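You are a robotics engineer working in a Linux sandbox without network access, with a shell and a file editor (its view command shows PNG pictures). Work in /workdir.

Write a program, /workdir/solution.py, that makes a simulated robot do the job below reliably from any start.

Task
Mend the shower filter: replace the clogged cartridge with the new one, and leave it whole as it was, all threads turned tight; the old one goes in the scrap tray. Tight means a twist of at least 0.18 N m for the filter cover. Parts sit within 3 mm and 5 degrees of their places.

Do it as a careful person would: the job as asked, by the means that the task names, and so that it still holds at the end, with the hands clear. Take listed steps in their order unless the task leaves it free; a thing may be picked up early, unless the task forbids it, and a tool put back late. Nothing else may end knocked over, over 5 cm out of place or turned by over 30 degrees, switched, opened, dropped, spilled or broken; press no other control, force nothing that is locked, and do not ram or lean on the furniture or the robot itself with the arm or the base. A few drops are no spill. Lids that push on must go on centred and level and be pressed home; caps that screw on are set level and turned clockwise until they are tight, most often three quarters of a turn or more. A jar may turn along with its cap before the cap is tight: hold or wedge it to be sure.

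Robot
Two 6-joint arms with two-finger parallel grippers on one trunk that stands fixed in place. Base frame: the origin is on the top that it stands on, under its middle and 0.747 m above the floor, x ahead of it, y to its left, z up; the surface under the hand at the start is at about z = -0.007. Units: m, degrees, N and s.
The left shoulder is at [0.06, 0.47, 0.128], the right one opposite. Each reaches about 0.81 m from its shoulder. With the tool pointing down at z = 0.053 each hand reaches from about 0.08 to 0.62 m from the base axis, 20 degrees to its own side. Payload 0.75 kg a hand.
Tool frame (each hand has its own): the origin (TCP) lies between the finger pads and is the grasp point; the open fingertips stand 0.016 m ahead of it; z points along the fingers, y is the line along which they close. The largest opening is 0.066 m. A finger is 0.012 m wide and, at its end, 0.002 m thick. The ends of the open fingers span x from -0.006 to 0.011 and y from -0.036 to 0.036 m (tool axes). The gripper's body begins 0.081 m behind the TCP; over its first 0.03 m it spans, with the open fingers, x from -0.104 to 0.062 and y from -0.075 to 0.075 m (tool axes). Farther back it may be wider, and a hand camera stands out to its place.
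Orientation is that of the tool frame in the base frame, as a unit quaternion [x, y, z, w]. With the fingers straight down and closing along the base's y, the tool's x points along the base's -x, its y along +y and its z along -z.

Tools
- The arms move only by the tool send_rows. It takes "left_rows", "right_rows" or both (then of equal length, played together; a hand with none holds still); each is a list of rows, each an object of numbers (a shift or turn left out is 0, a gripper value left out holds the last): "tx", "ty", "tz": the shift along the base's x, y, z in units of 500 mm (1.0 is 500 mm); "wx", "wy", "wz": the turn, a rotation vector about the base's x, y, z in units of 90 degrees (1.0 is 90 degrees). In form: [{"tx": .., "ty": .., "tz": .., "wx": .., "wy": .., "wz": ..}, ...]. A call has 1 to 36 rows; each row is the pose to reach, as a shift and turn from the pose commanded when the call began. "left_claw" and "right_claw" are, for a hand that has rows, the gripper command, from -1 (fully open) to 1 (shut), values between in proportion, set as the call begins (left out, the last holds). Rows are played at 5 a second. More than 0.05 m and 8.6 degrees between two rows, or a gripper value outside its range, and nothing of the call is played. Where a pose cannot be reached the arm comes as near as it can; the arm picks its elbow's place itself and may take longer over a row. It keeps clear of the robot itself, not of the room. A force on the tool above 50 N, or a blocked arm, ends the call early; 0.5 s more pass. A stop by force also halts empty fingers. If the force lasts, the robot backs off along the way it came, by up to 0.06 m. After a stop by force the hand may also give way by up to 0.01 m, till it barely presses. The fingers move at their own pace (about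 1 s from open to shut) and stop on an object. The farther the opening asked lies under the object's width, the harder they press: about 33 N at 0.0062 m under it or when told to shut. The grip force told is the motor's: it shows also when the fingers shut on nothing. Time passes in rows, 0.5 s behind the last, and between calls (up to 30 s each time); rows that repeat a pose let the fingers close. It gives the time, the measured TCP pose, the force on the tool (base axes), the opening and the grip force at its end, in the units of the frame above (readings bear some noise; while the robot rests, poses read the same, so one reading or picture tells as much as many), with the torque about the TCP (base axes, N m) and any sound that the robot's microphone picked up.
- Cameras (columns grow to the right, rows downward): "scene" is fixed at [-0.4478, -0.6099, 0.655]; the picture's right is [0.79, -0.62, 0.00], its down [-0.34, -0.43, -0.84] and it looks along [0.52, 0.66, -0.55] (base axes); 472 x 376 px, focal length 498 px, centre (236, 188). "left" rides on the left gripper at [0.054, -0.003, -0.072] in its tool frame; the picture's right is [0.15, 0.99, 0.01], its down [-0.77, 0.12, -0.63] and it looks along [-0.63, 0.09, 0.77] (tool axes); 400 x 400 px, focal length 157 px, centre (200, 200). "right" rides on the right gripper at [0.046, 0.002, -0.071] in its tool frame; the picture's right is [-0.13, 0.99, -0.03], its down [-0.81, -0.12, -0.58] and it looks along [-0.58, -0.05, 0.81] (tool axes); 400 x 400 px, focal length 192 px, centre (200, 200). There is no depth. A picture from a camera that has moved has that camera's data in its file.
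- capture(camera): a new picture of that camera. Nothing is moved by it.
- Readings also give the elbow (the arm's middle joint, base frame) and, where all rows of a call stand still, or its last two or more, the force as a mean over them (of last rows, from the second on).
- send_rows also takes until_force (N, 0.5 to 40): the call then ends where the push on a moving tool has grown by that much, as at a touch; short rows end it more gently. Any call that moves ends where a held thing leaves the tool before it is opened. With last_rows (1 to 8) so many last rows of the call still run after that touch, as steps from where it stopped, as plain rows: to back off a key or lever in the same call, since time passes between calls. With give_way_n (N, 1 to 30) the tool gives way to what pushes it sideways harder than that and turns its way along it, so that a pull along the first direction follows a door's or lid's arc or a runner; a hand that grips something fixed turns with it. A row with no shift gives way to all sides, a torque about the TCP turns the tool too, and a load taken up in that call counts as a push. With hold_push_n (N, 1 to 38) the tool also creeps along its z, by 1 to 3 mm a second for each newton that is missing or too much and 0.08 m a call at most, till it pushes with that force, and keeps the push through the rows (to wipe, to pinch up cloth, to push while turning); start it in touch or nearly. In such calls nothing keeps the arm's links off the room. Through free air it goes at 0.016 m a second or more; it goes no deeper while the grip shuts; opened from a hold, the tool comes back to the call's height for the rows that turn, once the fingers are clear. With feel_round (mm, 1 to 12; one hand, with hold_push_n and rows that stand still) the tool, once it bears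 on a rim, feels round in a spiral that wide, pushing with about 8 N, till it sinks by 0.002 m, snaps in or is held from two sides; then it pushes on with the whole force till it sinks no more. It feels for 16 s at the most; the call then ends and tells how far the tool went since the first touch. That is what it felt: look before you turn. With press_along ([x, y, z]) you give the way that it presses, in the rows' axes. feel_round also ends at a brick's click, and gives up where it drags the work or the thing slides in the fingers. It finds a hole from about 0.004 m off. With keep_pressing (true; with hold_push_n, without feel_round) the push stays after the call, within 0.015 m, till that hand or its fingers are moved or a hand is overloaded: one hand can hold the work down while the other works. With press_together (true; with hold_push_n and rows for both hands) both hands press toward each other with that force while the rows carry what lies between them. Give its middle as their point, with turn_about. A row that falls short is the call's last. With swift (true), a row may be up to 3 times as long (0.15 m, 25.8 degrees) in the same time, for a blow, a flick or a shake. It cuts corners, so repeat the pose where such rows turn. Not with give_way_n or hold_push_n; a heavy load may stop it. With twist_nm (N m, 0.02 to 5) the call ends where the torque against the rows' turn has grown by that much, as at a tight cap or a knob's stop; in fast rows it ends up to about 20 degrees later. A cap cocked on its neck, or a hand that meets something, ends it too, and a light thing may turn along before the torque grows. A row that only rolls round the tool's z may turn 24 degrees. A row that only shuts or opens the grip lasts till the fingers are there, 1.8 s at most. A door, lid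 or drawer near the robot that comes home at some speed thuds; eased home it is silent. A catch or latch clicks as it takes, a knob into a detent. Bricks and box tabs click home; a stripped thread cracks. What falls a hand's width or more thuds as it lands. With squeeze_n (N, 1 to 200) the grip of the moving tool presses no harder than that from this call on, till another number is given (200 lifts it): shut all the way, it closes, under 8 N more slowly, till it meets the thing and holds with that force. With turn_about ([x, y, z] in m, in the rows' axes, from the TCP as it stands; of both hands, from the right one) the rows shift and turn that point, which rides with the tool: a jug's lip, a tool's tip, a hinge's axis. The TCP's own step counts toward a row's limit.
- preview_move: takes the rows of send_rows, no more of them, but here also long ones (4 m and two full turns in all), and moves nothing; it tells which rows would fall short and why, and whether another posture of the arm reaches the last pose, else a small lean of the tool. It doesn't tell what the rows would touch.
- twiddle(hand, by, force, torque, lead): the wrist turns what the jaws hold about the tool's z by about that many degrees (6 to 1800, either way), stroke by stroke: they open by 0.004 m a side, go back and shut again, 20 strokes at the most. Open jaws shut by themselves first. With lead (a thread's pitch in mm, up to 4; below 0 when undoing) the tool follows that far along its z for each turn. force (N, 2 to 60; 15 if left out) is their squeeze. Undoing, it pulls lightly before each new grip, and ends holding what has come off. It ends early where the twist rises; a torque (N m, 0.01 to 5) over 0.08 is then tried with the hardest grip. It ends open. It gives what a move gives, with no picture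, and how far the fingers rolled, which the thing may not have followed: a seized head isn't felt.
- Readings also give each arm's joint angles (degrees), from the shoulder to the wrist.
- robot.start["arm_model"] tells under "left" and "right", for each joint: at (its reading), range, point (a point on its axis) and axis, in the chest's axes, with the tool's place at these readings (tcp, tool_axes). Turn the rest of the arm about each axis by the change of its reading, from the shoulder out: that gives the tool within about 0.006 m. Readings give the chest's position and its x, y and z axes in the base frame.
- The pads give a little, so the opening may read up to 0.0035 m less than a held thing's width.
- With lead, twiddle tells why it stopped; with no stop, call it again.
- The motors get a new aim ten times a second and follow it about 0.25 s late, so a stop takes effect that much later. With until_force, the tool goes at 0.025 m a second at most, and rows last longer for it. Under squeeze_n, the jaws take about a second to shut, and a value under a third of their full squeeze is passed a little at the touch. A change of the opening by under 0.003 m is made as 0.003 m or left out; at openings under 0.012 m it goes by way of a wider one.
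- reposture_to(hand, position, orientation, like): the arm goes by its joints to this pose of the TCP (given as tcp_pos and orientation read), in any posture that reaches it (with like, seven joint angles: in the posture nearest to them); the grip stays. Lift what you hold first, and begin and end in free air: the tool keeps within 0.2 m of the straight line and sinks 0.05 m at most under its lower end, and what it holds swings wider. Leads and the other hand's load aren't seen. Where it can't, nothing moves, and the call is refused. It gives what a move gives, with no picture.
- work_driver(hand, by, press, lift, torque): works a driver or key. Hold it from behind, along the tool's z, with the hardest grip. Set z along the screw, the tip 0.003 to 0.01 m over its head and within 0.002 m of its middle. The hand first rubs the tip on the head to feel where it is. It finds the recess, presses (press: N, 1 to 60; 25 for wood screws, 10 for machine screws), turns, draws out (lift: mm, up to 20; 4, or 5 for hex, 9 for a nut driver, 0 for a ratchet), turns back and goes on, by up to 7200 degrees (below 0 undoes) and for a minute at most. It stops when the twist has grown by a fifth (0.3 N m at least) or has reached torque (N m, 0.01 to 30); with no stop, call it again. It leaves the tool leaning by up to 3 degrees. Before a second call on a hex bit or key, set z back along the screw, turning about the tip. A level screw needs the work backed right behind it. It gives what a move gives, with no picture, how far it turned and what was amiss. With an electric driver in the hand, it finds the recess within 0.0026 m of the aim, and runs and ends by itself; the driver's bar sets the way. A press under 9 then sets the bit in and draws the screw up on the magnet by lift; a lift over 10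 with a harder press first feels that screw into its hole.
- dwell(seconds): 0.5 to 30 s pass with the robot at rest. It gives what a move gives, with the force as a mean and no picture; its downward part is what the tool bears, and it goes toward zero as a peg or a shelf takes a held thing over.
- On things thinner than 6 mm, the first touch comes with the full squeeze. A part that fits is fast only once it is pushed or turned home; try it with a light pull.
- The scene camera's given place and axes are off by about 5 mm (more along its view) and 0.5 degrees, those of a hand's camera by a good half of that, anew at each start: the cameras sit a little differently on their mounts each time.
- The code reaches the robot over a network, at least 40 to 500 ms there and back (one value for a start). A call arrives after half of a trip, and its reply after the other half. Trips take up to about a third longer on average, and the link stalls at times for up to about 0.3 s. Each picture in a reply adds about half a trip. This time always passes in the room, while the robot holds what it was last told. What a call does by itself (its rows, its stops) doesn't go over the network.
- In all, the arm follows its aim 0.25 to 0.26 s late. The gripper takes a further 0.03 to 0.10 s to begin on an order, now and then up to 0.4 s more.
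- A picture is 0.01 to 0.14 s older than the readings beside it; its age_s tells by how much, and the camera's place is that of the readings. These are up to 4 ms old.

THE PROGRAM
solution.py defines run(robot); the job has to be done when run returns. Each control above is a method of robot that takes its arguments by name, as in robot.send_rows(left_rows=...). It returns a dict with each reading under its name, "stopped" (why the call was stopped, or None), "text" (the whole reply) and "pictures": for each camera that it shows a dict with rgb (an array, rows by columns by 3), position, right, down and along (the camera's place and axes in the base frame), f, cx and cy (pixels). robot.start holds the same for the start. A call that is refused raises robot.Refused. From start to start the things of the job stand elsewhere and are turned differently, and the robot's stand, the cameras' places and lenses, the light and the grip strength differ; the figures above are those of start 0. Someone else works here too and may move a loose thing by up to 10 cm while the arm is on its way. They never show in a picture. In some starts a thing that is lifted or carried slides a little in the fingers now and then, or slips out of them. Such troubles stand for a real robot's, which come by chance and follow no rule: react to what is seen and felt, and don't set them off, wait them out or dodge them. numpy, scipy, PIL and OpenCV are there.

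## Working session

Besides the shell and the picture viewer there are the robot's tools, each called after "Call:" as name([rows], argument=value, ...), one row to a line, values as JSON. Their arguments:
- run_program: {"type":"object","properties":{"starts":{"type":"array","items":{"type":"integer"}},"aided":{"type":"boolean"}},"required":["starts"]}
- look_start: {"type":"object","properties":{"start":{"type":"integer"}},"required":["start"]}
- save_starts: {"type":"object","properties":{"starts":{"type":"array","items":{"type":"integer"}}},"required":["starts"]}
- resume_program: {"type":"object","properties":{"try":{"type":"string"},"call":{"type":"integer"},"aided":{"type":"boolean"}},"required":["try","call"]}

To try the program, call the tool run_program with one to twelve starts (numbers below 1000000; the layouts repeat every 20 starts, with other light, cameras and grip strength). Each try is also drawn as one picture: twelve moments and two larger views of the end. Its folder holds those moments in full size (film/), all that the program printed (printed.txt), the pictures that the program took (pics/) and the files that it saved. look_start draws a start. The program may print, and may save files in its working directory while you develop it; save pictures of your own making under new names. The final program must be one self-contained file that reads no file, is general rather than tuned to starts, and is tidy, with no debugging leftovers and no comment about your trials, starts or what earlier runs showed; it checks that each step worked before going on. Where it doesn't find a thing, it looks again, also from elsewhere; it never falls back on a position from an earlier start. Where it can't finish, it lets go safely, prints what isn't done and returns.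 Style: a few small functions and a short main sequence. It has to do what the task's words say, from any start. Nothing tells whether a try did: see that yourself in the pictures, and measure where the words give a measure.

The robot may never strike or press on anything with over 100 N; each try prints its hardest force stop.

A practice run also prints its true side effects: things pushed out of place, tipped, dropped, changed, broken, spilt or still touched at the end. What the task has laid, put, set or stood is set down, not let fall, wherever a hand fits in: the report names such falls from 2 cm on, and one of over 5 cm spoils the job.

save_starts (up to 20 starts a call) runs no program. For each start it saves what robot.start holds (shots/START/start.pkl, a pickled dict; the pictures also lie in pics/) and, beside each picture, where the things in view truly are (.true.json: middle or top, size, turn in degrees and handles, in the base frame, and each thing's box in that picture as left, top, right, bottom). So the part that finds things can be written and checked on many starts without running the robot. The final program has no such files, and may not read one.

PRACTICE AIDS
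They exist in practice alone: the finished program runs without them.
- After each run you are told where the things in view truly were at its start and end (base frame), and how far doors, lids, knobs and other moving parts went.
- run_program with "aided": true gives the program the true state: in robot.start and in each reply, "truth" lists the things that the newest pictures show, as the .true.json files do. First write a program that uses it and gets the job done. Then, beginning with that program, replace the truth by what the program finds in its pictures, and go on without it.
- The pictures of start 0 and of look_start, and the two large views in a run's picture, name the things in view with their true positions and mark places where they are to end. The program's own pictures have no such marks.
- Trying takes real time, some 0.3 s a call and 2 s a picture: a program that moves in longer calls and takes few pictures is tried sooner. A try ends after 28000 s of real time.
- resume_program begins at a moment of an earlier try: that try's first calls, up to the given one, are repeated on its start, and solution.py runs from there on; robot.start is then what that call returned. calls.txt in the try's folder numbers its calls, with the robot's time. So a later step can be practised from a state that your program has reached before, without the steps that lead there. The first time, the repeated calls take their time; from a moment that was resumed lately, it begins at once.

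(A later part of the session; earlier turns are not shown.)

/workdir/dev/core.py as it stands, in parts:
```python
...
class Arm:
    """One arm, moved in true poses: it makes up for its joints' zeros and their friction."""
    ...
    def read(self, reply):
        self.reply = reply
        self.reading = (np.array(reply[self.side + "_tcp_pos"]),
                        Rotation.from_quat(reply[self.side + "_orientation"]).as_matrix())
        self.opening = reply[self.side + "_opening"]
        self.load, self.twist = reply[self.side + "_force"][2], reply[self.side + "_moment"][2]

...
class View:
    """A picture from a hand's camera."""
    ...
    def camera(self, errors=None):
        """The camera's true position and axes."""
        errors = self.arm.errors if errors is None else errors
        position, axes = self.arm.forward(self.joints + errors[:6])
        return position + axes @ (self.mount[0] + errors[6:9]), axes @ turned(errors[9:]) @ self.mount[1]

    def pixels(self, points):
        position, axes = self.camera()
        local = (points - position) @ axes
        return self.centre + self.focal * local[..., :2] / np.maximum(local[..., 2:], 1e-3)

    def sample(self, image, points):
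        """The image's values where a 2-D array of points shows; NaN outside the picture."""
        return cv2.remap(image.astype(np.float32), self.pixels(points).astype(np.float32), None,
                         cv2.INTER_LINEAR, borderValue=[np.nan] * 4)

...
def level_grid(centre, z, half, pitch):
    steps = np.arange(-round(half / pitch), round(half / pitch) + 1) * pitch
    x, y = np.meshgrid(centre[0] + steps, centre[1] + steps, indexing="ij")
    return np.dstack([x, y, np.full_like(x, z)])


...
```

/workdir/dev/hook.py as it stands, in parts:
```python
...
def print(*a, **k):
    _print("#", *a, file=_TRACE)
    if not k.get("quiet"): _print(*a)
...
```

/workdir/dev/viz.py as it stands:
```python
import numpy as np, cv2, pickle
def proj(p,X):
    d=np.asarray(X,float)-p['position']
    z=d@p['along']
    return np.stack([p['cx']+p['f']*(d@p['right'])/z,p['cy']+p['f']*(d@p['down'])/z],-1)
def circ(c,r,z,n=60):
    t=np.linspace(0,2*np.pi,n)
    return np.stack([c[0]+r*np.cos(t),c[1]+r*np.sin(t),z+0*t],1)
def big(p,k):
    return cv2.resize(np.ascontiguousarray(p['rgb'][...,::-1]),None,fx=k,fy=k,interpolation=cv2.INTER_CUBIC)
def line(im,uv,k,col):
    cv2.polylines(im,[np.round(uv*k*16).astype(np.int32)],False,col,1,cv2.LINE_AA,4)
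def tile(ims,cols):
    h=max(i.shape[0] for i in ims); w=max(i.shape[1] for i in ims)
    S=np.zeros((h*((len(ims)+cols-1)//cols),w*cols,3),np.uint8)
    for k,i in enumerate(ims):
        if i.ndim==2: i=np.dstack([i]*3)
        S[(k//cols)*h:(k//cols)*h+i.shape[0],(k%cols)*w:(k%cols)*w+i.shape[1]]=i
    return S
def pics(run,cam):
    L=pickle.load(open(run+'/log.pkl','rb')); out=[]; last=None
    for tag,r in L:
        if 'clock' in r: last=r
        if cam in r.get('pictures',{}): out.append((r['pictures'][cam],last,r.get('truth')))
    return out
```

```bash
cd /workdir && cat > dev/off.py <<'E'
"""offline access to logged pictures"""
import sys,pickle,types,numpy as np,cv2,glob
sys.path.insert(0,'/workdir/dev')
from viz import tile
np.set_printoptions(linewidth=200,suppress=True,precision=1)
NAMES={'filter cover':'cov','new cartridge':'new','clogged cartridge':'old','scrap tray':'tray','leaflet':'leaf'}
def load(run,M):
    L=pickle.load(open('/workdir/runs/'+run+'/log.pkl','rb')); out=[]; tr={}
    arms={s:M.Arm(types.SimpleNamespace(start=L[0][4]),s) for s in ('left','right')}
    for e in L:
        for t in (e[8] if e[0]=='look' else e[4].get('truth')) or []:
            if t['name'] in NAMES: tr[NAMES[t['name']]]=t
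        if e[0]=='look':
            a=arms[e[2]]; a.read(e[5]); a.errors=e[6]
            v=M.View(a,e[4]); v.n,v.side,v.who,v.truth,v.op,v.reply=e[1],e[2],e[3],dict(tr),a.opening,e[5]; out.append(v)
    return out
def show(v,k=1,txt=''):
    im=cv2.resize(np.ascontiguousarray(v.rgb[...,::-1]),None,fx=k,fy=k,interpolation=cv2.INTER_CUBIC if k>1 else cv2.INTER_AREA)
    cv2.putText(im,'%d %s'%(v.n,txt),(3,14),0,0.45,(0,255,255)); return im
def save(ims,cols): cv2.imwrite('/workdir/tmp/s.png',tile(ims,cols))
E
python3 - <<'E'
import sys; sys.path.insert(0,'dev')
from off import *; import core
V=load('012_start6',core); print([(v.n,v.side[0],round(v.op*1000)) for v in V])
ims=[show(v) for v in V if v.n in (88,90,92,95)]
V=load('012_start9',core); print([(v.n,v.side[0],round(v.op*1000)) for v in V])
R=[v for v in V if v.side=='right']
ims+=[show(v) for v in R if 0.05<v.op<0.06][3:5]+[show(v) for v in R if 0.05<v.op<0.06][-3:-1]
ims+=[show(v) for v in R if 0.03<v.op<0.05]
save(ims,4)
E
```

```text
[(6, 'l', 66), (8, 'l', 66), (10, 'l', 66), (12, 'l', 66), (14, 'l', 66), (16, 'l', 66), (18, 'l', 66), (20, 'r', 66), (22, 'r', 66), (24, 'r', 66), (26, 'r', 66), (28, 'r', 66), (30, 'r', 66), (32, 'r', 66), (34, 'r', 66), (36, 'r', 66), (38, 'r', 66), (40, 'r', 66), (45, 'r', 52), (54, 'r', 52), (63, 'r', 52), (69, 'r', 52), (71, 'r', 52), (75, 'r', 52), (84, 'r', 66), (86, 'r', 66), (88, 'l', 66), (90, 'l', 66), (92, 'l', 66), (95, 'l', 66), (98, 'l', 24), (103, 'l', 0), (105, 'l', 0), (108, 'l', 0), (122, 'l', 66), (124, 'l', 66), (126, 'r', 66), (128, 'r', 66), (130, 'r', 66), (132, 'r', 66), (134, 'r', 66), (136, 'r', 66), (139, 'r', 38), (141, 'r', 38), (148, 'r', 38), (166, 'r', 38), (171, 'r', 66), (173, 'r', 66), (175, 'r', 66), (177, 'r', 66), (179, 'r', 66), (181, 'r',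 66), (183, 'r', 66), (187, 'r', 66), (190, 'r', 52), (192, 'r', 52), (199, 'r', 52), (206, 'r', 52), (211, 'r', 52), (262, 'r', 66)]
[(6, 'l', 66), (8, 'l', 66), (10, 'l', 66), (12, 'l', 66), (14, 'l', 66), (16, 'l', 66), (18, 'l', 66), (20, 'r', 66), (22, 'r', 66), (24, 'r', 66), (26, 'r', 66), (28, 'r', 66), (30, 'r', 66), (32, 'r', 66), (34, 'r', 66), (36, 'r', 66), (38, 'r', 66), (40, 'r', 66), (46, 'r', 56), (55, 'r', 56), (64, 'r', 56), (70, 'r', 56), (72, 'r', 56), (75, 'r', 56), (86, 'r', 66), (88, 'r', 66), (90, 'l', 66), (92, 'l', 66), (94, 'l', 66), (96, 'l', 66), (102, 'l', 40), (106, 'l', 40), (108, 'l', 40), (111, 'l', 40), (122, 'l', 66), (124, 'l', 66), (126, 'r', 66), (128, 'r', 66), (130, 'r', 66), (132, 'r', 66), (134, 'r', 66), (137, 'r', 66), (141, 'r', 40), (143, 'r', 40), (145, 'r', 41), (163, 'r', 40), (168, 'r', 66), (170, 'r', 66), (172, 'r', 66), (174, 'r', 66), (176, 'r', 66), (178, 'r', 66), (180, 'r', 66), (184, 'r', 66), (188, 'r', 56), (190, 'r', 56), (194, 'r', 56), (201, 'r', 56), (205, 'r', 56), (242, 'r', 66)]
```

View /workdir/tmp/s.png

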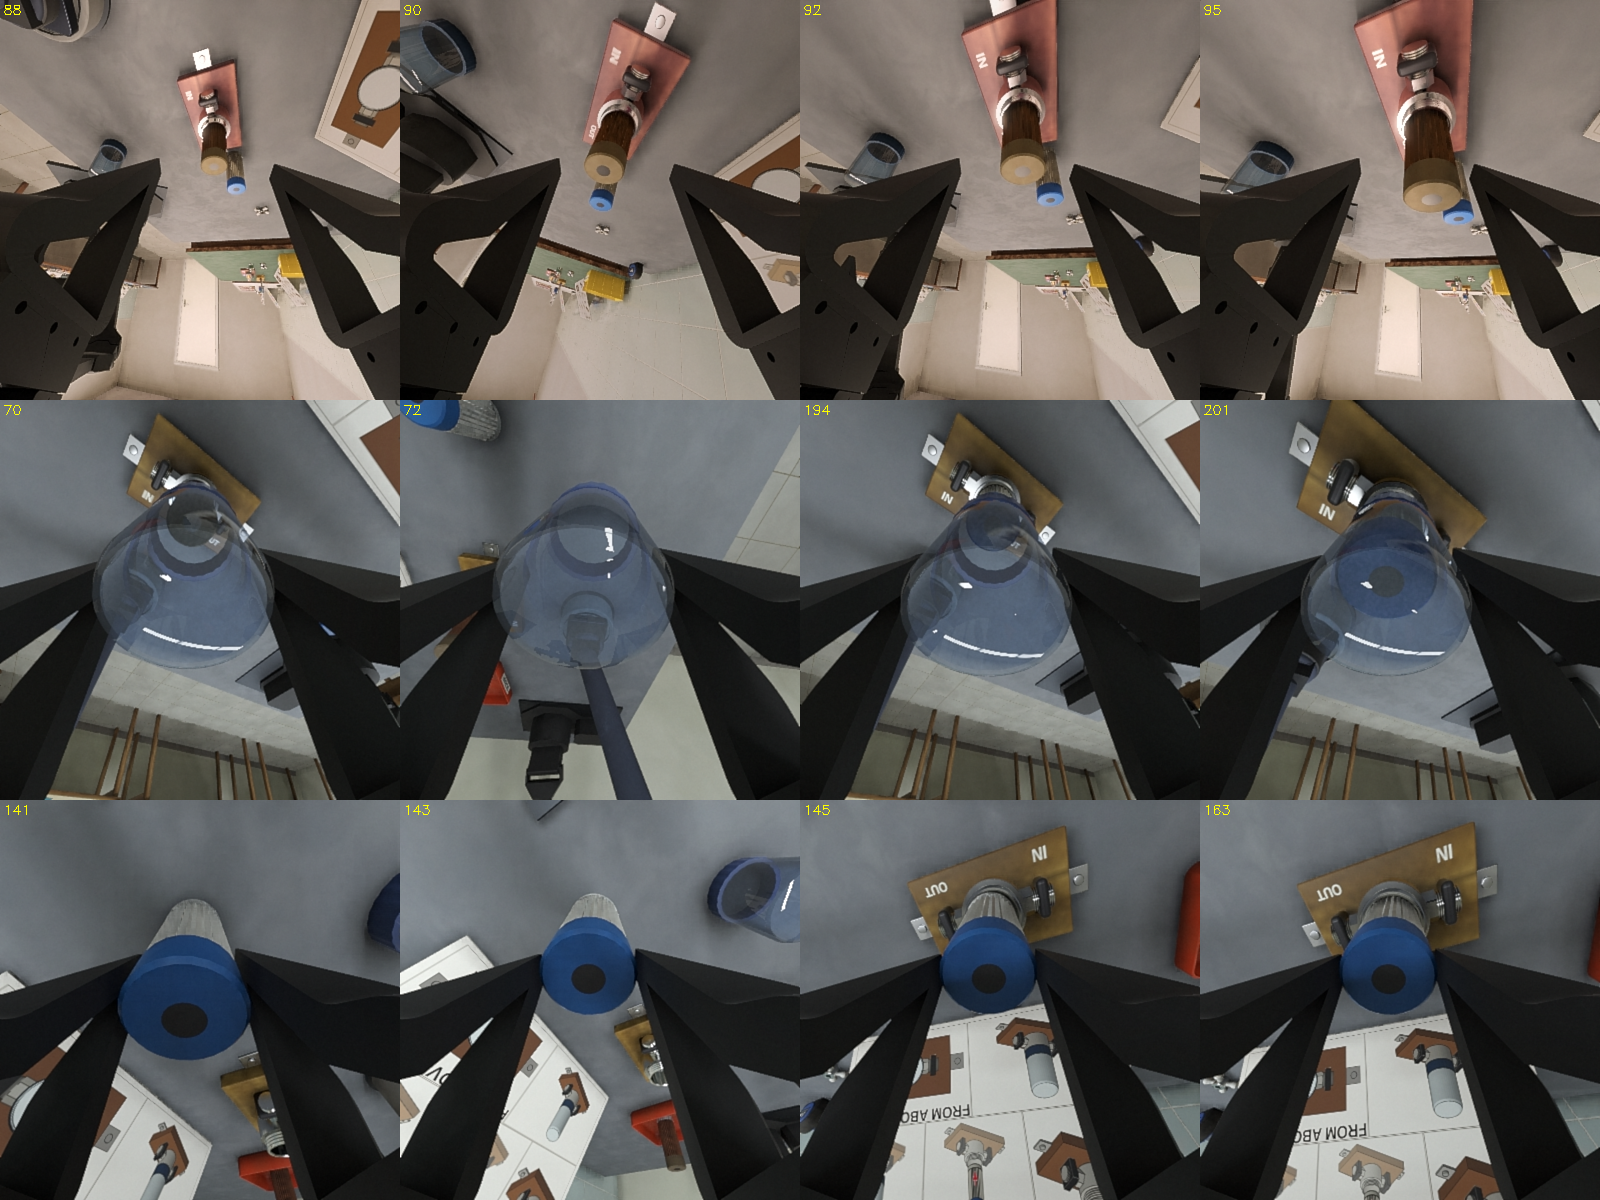

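```bash
cd /workdir && python3 - <<'E'
import sys; sys.path.insert(0,'dev')
from off import *; import core
ims=[]
for run in sorted(glob.glob('runs/01[12]_start*')):
    V=load(run[5:],core); R=[v for v in V if v.side=='right'][:11]
    c=np.array(R[-1].truth['cov']['centre']); row=[]
    for i in (0,1,2,3,4,5,6,7,8,9,10):
        v=R[i]; u=v.pixels(c); r=0.075*v.focal/np.linalg.norm(v.camera()[0]-c)
        M=np.array([[55/r,0,55-u[0]*55/r],[0,55/r,55-u[1]*55/r]])
        row.append(cv2.warpAffine(np.ascontiguousarray(v.rgb[...,::-1]),M,(110,110),flags=cv2.INTER_CUBIC))
    ims.append(np.vstack(row))
save(ims,13)
E
```

```text
(no output)
```

View /workdir/tmp/s.png

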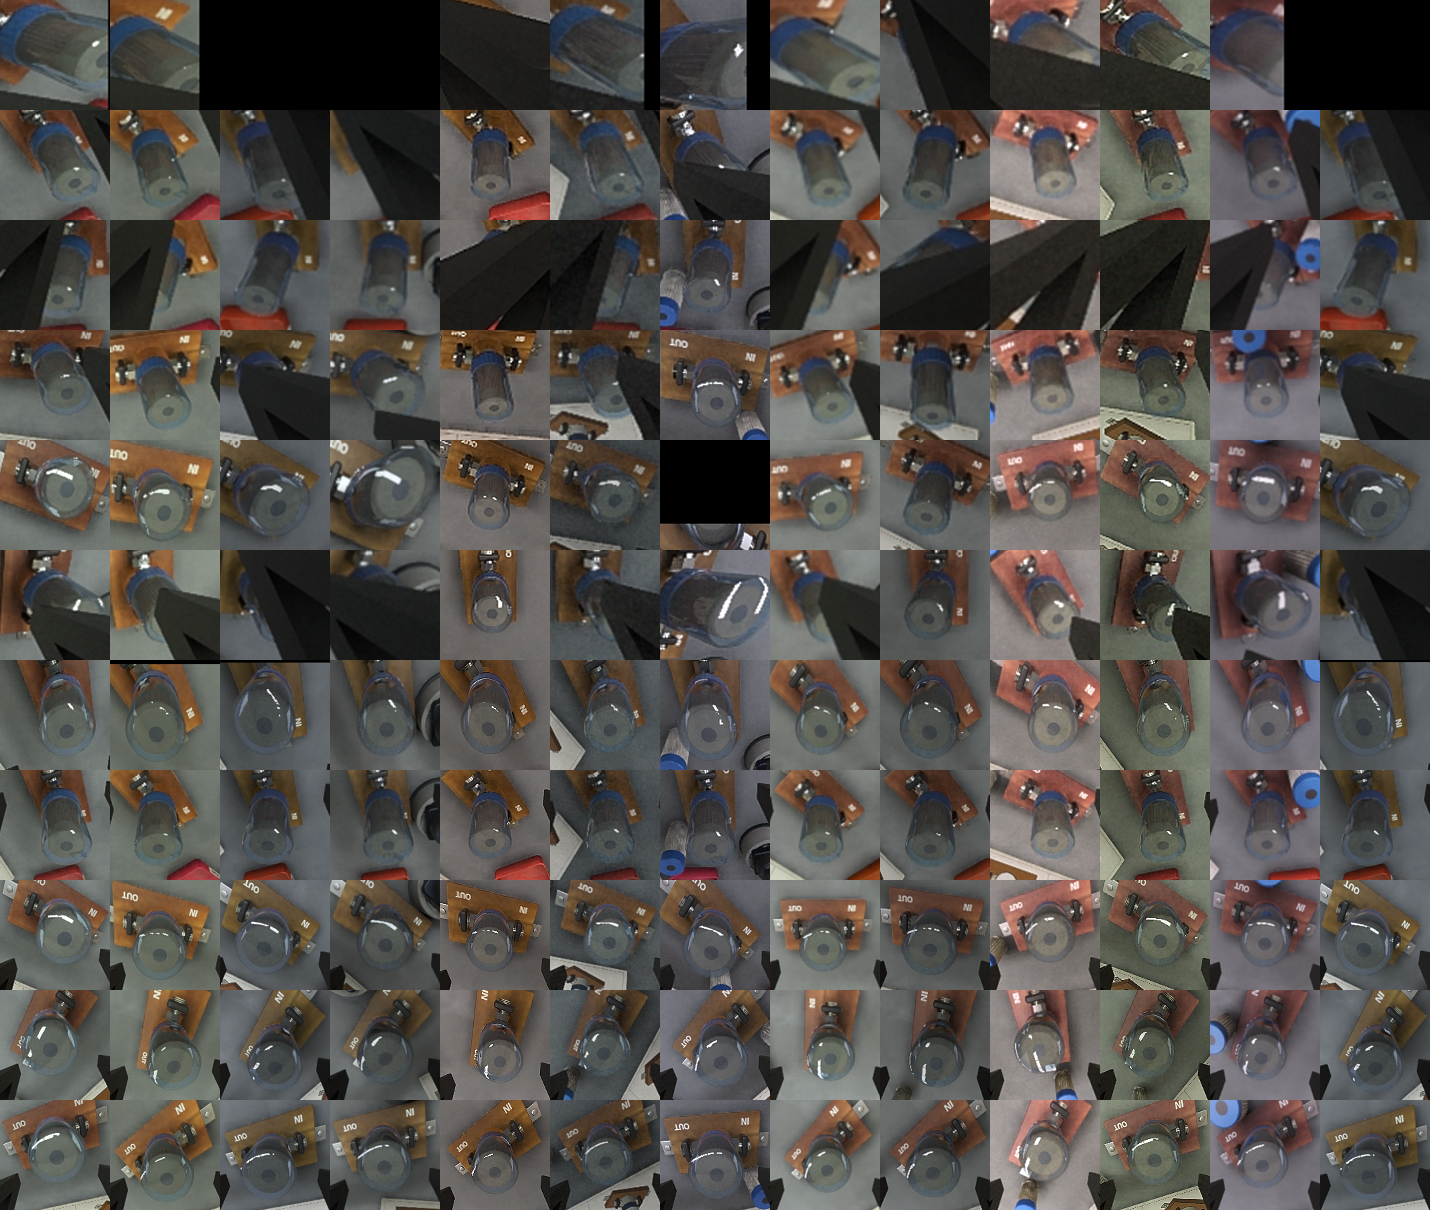

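```bash
cd /workdir && cat > dev/p1.py <<'E'
from off import *; import core
from core import *
def learn(views):
    brightest=np.max([v.rgb.mean(2) for v in views],0)
    level=np.log(brightest+8)
    dark=level<(np.percentile(level,8)+np.percentile(level,60))/2
    return ndimage.binary_dilation(ndimage.binary_opening(dark,iterations=1),iterations=4)
def ortho(views,mask,grid):
    out=[]
    for v in views:
        logs=np.log(cv2.GaussianBlur(v.rgb.astype(np.float32),(0,0),1)+8); logs[mask]=np.nan
        out.append(v.sample(logs,grid))
    return np.array(out)
if __name__=='__main__':
  ims=[]
  for run in sorted(glob.glob('runs/01[12]_start*'))[:12]:
    V=load(run[5:],core); R=[v for v in V if v.side=='right'][:11]; Lf=[v for v in V if v.side=='left'][:7]
    m=learn(R[:6]); ml=learn(Lf)
    grid=level_grid((0.2,-0.1),-0.005,0.4,0.004)
    O=ortho(R,m,grid); grey=np.nanmedian(O[:,40:130,30:130],axis=(0,1,2)); O-=grey
    lum=O.mean(-1); chroma=np.ptp(O,axis=-1)
    plain=(chroma<0.13)&(lum<0.3)&(lum>-0.55); seen=np.isfinite(lum)
    vote=plain.sum(0)/np.maximum(seen.sum(0),1)
    col=np.clip(np.exp(np.nanmedian(O,0))*110,0,255)[...,::-1]
    a=cv2.resize(np.where(m[...,None],(0,0,200),R[1].rgb[...,::-1]).astype(np.uint8),(100,100),interpolation=cv2.INTER_AREA); b=cv2.resize(np.where(ml[...,None],(0,0,200),Lf[1].rgb[...,::-1]).astype(np.uint8),(100,101),interpolation=cv2.INTER_AREA)
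    ims.append(np.hstack([np.nan_to_num(col).astype(np.uint8)[::-1,::-1],np.dstack([vote*255]*3).astype(np.uint8)[::-1,::-1],np.vstack([a,b])]))
  save(ims,3)
E
python3 -W ignore dev/p1.py
```

```text
(no output)
```

View /workdir/tmp/s.png

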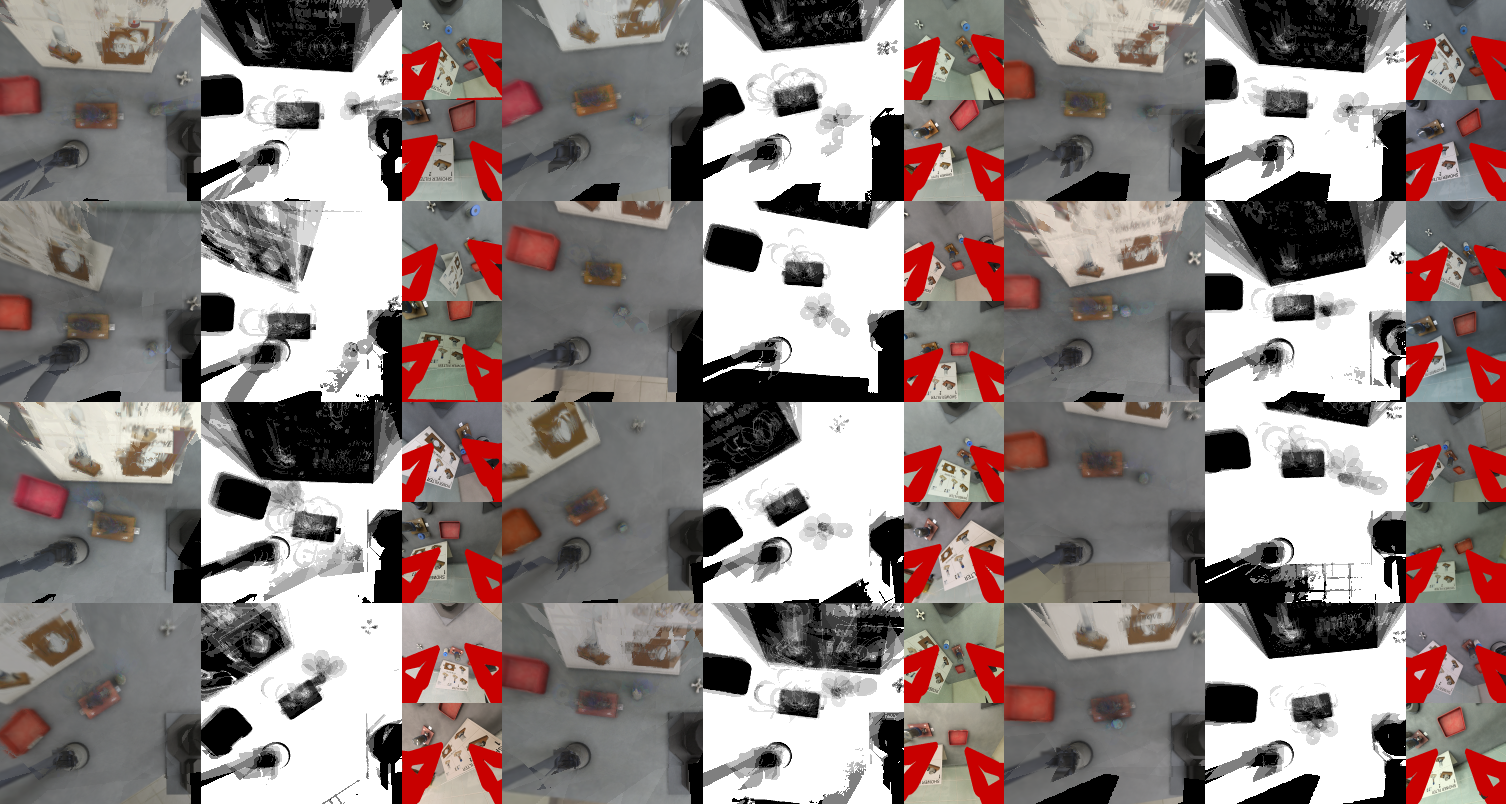

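```bash
cd /workdir; cat dev/core.py
```

```text
"""Replace the shower filter's cartridge: cover off, old one to scrap, new one in, cover tight."""
import itertools

import cv2
import numpy as np
from scipy import ndimage
from scipy.optimize import least_squares
from scipy.spatial.transform import Rotation

# The arms. A pose is (x, y, z, tilt about x, tilt about y, wrist roll), in m and rad.
SHOULDERS = {"left": np.array([0.06, 0.47, 0.128]), "right": np.array([0.06, -0.47, 0.128])}
UPPER_ARM, FOREARM, HAND, ELBOW_BEND = 0.30585, 0.3, 0.1997, 0.19595
JOINT_RANGE = np.radians([[-170, -100, 16, -170, 8, -170], [170, 68, 172, 170, 124, 170]])
# How far each joint trails its command when it turns back or on, and what a metre of reach adds.
LAGS = np.radians([[-0.15, 0.25, -0.8, -0.18, -0.22, -0.2], [0.15, 0.25, -0.05, 0.18, 0.22, 0.2]])
LAGS_PER_REACH = np.radians([[0, -4.5, 0, 0, 0, 0], [0, -1.1, 0, 0, 0, 0]])
STIFFNESS = np.array([265, 227, 37])
# Spread of the unknowns: six joint zeros, then the shift and turn of the hand's camera.
ERROR_SPREAD = np.r_[np.radians([0.5, 0.7, 0.7, 3, 3, 4]), [0.003] * 3, np.radians([0.2] * 3)]
DEG = np.pi / 180
UP = np.array([0.0, 0.0, 1.0])
RED, BLUE = 0, 2


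class Failed(Exception):
    """A step did not work."""


def pose_at(xy, z, roll=0.0, tilt=(0.0, 0.0)):
    return np.array([xy[0], xy[1], z, tilt[0], tilt[1], roll])


def turned(rotvec):
    return Rotation.from_rotvec(rotvec).as_matrix()


def turn_between(first, second):
    return Rotation.from_matrix(second @ first.T).as_rotvec()


def unit(vectors):
    return vectors / np.linalg.norm(vectors, axis=-1, keepdims=True)


class Arm:
    """One arm, moved in true poses: it makes up for its joints' zeros and their friction."""

    def __init__(self, robot, side):
        self.robot, self.side, self.shoulder = robot, side, SHOULDERS[side]
        self.errors = np.zeros(12)
        self.trims, self.sense = np.zeros((2, 6)), np.zeros(6, int)
        self.read(robot.start)
        self.command = self.reading
        self.goal = self.pose

    def read(self, reply):
        self.reply = reply
        self.reading = (np.array(reply[self.side + "_tcp_pos"]),
                        Rotation.from_quat(reply[self.side + "_orientation"]).as_matrix())
        self.opening = reply[self.side + "_opening"]
        self.load, self.twist = reply[self.side + "_force"][2], reply[self.side + "_moment"][2]

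    def forward(self, q):
        """The tool's position and axes at these joint angles."""
        angles = np.array([q[1] + ELBOW_BEND, q[1] + q[2]])
        out, up = np.sin(angles) @ [UPPER_ARM, FOREARM], np.cos(angles) @ [UPPER_ARM, FOREARM]
        axes = (Rotation.from_euler("ZY", [q[0], angles[1]]) * Rotation.from_euler("ZYZ", q[3:])).as_matrix()
        return self.shoulder + [out * np.cos(q[0]), out * np.sin(q[0]), up] + HAND * axes[:, 2], axes

    def inverse(self, position, axes):
        """The joint angles for the tool's position and axes."""
        wrist = position - HAND * axes[:, 2] - self.shoulder
        span = np.linalg.norm(wrist)
        bend = np.arccos(np.clip((span**2 - UPPER_ARM**2 - FOREARM**2) / (2 * UPPER_ARM * FOREARM), -1, 1))
        upper = np.arccos(wrist[2] / span) - np.arctan2(FOREARM * np.sin(bend), UPPER_ARM + FOREARM * np.cos(bend))
        waist = np.arctan2(wrist[1], wrist[0])
        hand = Rotation.from_euler("ZY", [waist, upper + bend]).inv() * Rotation.from_matrix(axes)
        return np.r_[waist, upper - ELBOW_BEND, bend + ELBOW_BEND, hand.as_euler("ZYZ")]

    def bearing(self, point):
        return np.arctan2(point[1] - self.shoulder[1], point[0] - self.shoulder[0])

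    def distance(self, point):
        return np.hypot(point[0] - self.shoulder[0], point[1] - self.shoulder[1])

    def polar(self, distance, bearing):
        return self.shoulder[:2] + distance * np.array([np.cos(bearing), np.sin(bearing)])

    def outward(self, point, lean):
        """The tilt that points the fingers away from the shoulder by this angle."""
        return lean * np.array([np.sin(self.bearing(point)), -np.cos(self.bearing(point))])

    def axes_at(self, pose):
        return turned([*pose[3:5], 0]) @ turned(UP * (self.bearing(pose) - pose[5])) @ np.diag([-1, 1, -1])

    def joints_at(self, pose):
        return self.inverse(pose[:3], self.axes_at(pose)) - self.errors[:6]

    def reaches(self, pose):
        q = self.joints_at(pose)
        return bool(np.all((JOINT_RANGE[0] < q) & (q < JOINT_RANGE[1])))

    @property
    def tool(self):
        """The tool's true position and axes."""
        return self.forward(self.inverse(*self.reading) + self.errors[:6])

    @property
    def pose(self):
        position, axes = self.tool
        tilt = Rotation.align_vectors([axes[:, 2]], [-UP])[0].as_rotvec()
        level = self.axes_at(np.r_[position, tilt[:2], 0]).T @ axes
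        return np.r_[position, tilt[:2], np.arctan2(level[1, 0], level[0, 0])]

    def send(self, commands, **options):
        """Play these motor poses as rows; tells why the call was stopped, if it was."""
        rows = [np.r_[(position - self.command[0]) / 0.5, turn_between(self.command[1], axes) / (90 * DEG)]
                for position, axes in commands]
        rows = [dict(zip(("tx", "ty", "tz", "wx", "wy", "wz"), row.tolist())) for row in rows]
        self.read(self.robot.send_rows(**{self.side + "_rows": rows}, **options))
        self.command, stopped = commands[-1], self.reply["stopped"]
        if stopped or "out of reach" in self.reply["text"]:
            self.anchor()
        return stopped

    def motor_pose(self, q, push, slack):
        """The command that brings the joints to q and bears down there with this force."""
        levers = np.cumsum([HAND * np.sin(q[1] + q[2] + q[4]), FOREARM * np.sin(q[1] + q[2]),
                            UPPER_ARM * np.sin(q[1] + ELBOW_BEND)])[::-1]
        lags = LAGS + LAGS_PER_REACH * (levers[0] - 0.8 * levers[2]) + self.trims
        lead = lags.mean(axis=0) if slack else lags[self.sense, range(6)]
        lead[[1, 2, 4]] += push * levers / STIFFNESS
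        return self.forward(np.clip(q + lead, *JOINT_RANGE))

    def path_to(self, goal, step, turn, push, slack):
        """Motor poses along the straight way."""
        start, last = self.pose, self.inverse(*self.reading)
        count = int(max(np.linalg.norm(goal[:3] - start[:3]) / step, np.linalg.norm(goal[3:] - start[3:]) / turn)) + 1
        path = [self.command]
        for pose in np.linspace(start, goal, count + 1)[1:]:
            q = self.joints_at(pose)
            moving = np.abs(q - last) > 0.13 * DEG
            self.sense, last = np.where(moving, q > last, self.sense), np.where(moving, q, last)
            position, axes = self.motor_pose(q, push, slack)
            from_position, from_axes = path[-1]
            shift, swing = position - from_position, turn_between(from_axes, axes)
            parts = int(max(np.linalg.norm(shift) / 0.048, np.linalg.norm(swing) / (8.3 * DEG))) + 1
            path += [(from_position + shift * k, turned(swing * k) @ from_axes) for k in np.arange(1, parts + 1) / parts]
        return path[1:]

    def move(self, goal, step=0.025, turn=7 * DEG, push=0, slack=False, **options):
        """Go straight to a pose; tells why the arm stopped short, if it did."""
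        self.goal = np.array(goal, float)
        path = self.path_to(self.goal, step, turn, push, slack)
        for first in range(0, len(path), 21):
            if stopped := self.send(path[first:first + 21], **options):
                return stopped
        return None

    def settle(self, goal, step=0.025, tries=6):
        """Go to a pose through free air, learning the joints' lag until the tool is there."""
        for _ in range(tries):
            if self.move(goal, step):
                return
            short = self.joints_at(self.goal) - self.inverse(*self.reading)
            self.trims[self.sense, range(6)] += 0.4 * np.clip(short, -0.5 * DEG, 0.5 * DEG)
            miss = self.pose - self.goal
            if np.linalg.norm(miss[:3] * [1, 1, 0.5]) < 0.001 and np.linalg.norm(miss[3:5]) < 0.5 * DEG:
                return

    def anchor(self):
        """Give the motors an absolute aim, from which later rows count."""
        position, axes = self.command = self.motor_pose(self.inverse(*self.reading), 0, True)
        self.read(self.robot.reposture_to(hand=self.side, position=position.tolist(),
                                          orientation=Rotation.from_matrix(axes).as_quat().tolist(),
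                                          like=self.reply[self.side + "_joint angles"]))

    def above(self, z):
        """The present goal at another height."""
        return np.r_[self.goal[:2], z, self.goal[3:]]

    def lower(self, z, force):
        """Edge down to a height with no more than this force; tells whether the tool got there."""
        push = 0
        while self.pose[2] > z + 0.001:
            before = self.pose[2]
            if self.move(self.above(before - 0.003), push=push):
                return False
            sunk = before - self.pose[2]
            if sunk < 0.001 and (push >= force or self.load > 40):
                return False
            push = np.clip(push + (4 if sunk < 0.002 else -4 if sunk > 0.005 else 0), 0, force)
        return True

    def ease(self):
        """Take the strain off what the tool holds or touches."""
        self.move(self.above(self.pose[2]), slack=True)

    def grip(self, force=30):
        self.send([self.command], squeeze_n=force, **{self.side + "_claw": 1})
        return self.opening

    def release(self):
        self.send([self.command], **{self.side + "_claw": -1})

    def look(self):
        return View(self, self.robot.capture(camera=self.side)["pictures"][self.side])


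class View:
    """A picture from a hand's camera."""

    def __init__(self, arm, picture):
        position, axes = arm.reading
        self.arm, self.joints = arm, arm.inverse(position, axes)
        self.mount = (axes.T @ (picture["position"] - position),
                      axes.T @ np.column_stack([picture["right"], picture["down"], picture["along"]]))
        self.rgb = np.asarray(picture["rgb"], np.uint8)
        self.focal, self.centre = picture["f"], np.array([picture["cx"], picture["cy"]]) - 0.5

    def camera(self, errors=None):
        """The camera's true position and axes."""
        errors = self.arm.errors if errors is None else errors
        position, axes = self.arm.forward(self.joints + errors[:6])
        return position + axes @ (self.mount[0] + errors[6:9]), axes @ turned(errors[9:]) @ self.mount[1]

    def pixels(self, points):
        position, axes = self.camera()
        local = (points - position) @ axes
        return self.centre + self.focal * local[..., :2] / np.maximum(local[..., 2:], 1e-3)

    def sample(self, image, points):
        """The image's values where a 2-D array of points shows; NaN outside the picture."""
        return cv2.remap(image.astype(np.float32), self.pixels(points).astype(np.float32), None,
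                         cv2.INTER_LINEAR, borderValue=[np.nan] * 4)

    def landmarks(self):
        """Rays (camera axes) and descriptors of the picture's distinct points."""
        grey = cv2.resize(cv2.cvtColor(self.rgb, cv2.COLOR_RGB2GRAY), None, fx=2, fy=2, interpolation=cv2.INTER_CUBIC)
        sift = cv2.SIFT_create(1500, contrastThreshold=0.02, sigma=1.8, enable_precise_upscale=True)
        points, looks = sift.detectAndCompute(grey, None)
        flat = (np.array([point.pt for point in points]) / 2 - 0.25 - self.centre) / self.focal
        return unit(np.c_[flat, np.ones(len(flat))]), unit(np.sqrt(looks))


def matched_rays(first, second):
    """The rays of the landmarks that two pictures share, without those on the fingers."""
    (rays, looks), (other_rays, other_looks) = first, second
    gaps = np.sqrt(np.maximum(2 - 2 * looks @ other_looks.T, 0))
    best, ranked = gaps.argmin(1), np.partition(gaps, 1, axis=1)
    good = (ranked[:, 0] < 0.75 * ranked[:, 1]) & (gaps.argmin(0)[best] == np.arange(len(best)))
    good &= np.linalg.norm(rays - other_rays[best], axis=1) > 0.01
    return rays[good], other_rays[best[good]]


def calibrate(arm, views):
    """Find the joint zeros and camera mount under which the rays to the same landmarks meet."""
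    marks = [view.landmarks() for view in views]
    pairs = [(i, j, *matched_rays(marks[i], marks[j])) for i, j in itertools.combinations(range(len(views)), 2)]

    def misses(errors):
        cameras, found = [view.camera(errors) for view in views], []
        for i, j, rays, other_rays in pairs:
            line, other = cameras[i][0] - cameras[j][0], other_rays @ cameras[j][1].T
            normal, other_normal = np.cross(line, rays @ cameras[i][1].T), np.cross(line, other)
            found.append((normal * other).sum(1) / np.sqrt((normal**2 + other_normal**2).sum(1)))
        return views[0].focal * np.concatenate(found)

    for tolerance in (4, 2, 1, 0.5, 0.5, 0.4, 0.4):
        weights = 1 / (1 + (misses(arm.errors) / tolerance) ** 2) / max(tolerance, 0.6)
        arm.errors = least_squares(lambda errors: np.r_[weights * misses(errors), errors / ERROR_SPREAD],
                                   arm.errors, x_scale=ERROR_SPREAD, max_nfev=3).x
    return np.mean(np.abs(misses(arm.errors)) < 0.5)


def level_grid(centre, z, half, pitch):
    steps = np.arange(-round(half / pitch), round(half / pitch) + 1) * pitch
    x, y = np.meshgrid(centre[0] + steps, centre[1] + steps, indexing="ij")
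    return np.dstack([x, y, np.full_like(x, z)])


def circle_score(patch, radius, floor):
    """How well the patch brightens outward across a circle of this radius (cells) round each cell."""
    slopes = np.nan_to_num(np.gradient(ndimage.gaussian_filter(patch, 1.2)))
    slopes /= np.hypot(*slopes) + floor
    size = int(radius) + 4
    offsets = np.mgrid[-size:size + 1, -size:size + 1]
    reach = np.hypot(*offsets) + 1e-9
    ring = np.exp(-((reach - radius) / 1.2) ** 2)
    return sum(cv2.filter2D(slope, -1, ring * offset / reach / ring.sum(), borderType=cv2.BORDER_CONSTANT)
               for slope, offset in zip(slopes, offsets))


def find_bore(views, guess, heights, channel, half=0.03):
    """The middle of the dark bore in a cartridge's cap, and how clearly it shows (0 to 1)."""
    best = (None, -1.0)
    for z in heights:
        grid = level_grid(guess, z, half, 0.0005)
        score = np.mean([circle_score(view.sample(np.log(view.rgb[..., channel] + 5.0), grid), 13.2, 0.01)
                         for view in views], axis=0)
        if score.max() > best[1]:
            best = (grid[np.unravel_index(score.argmax(), score.shape)], score.max())
    return best
```

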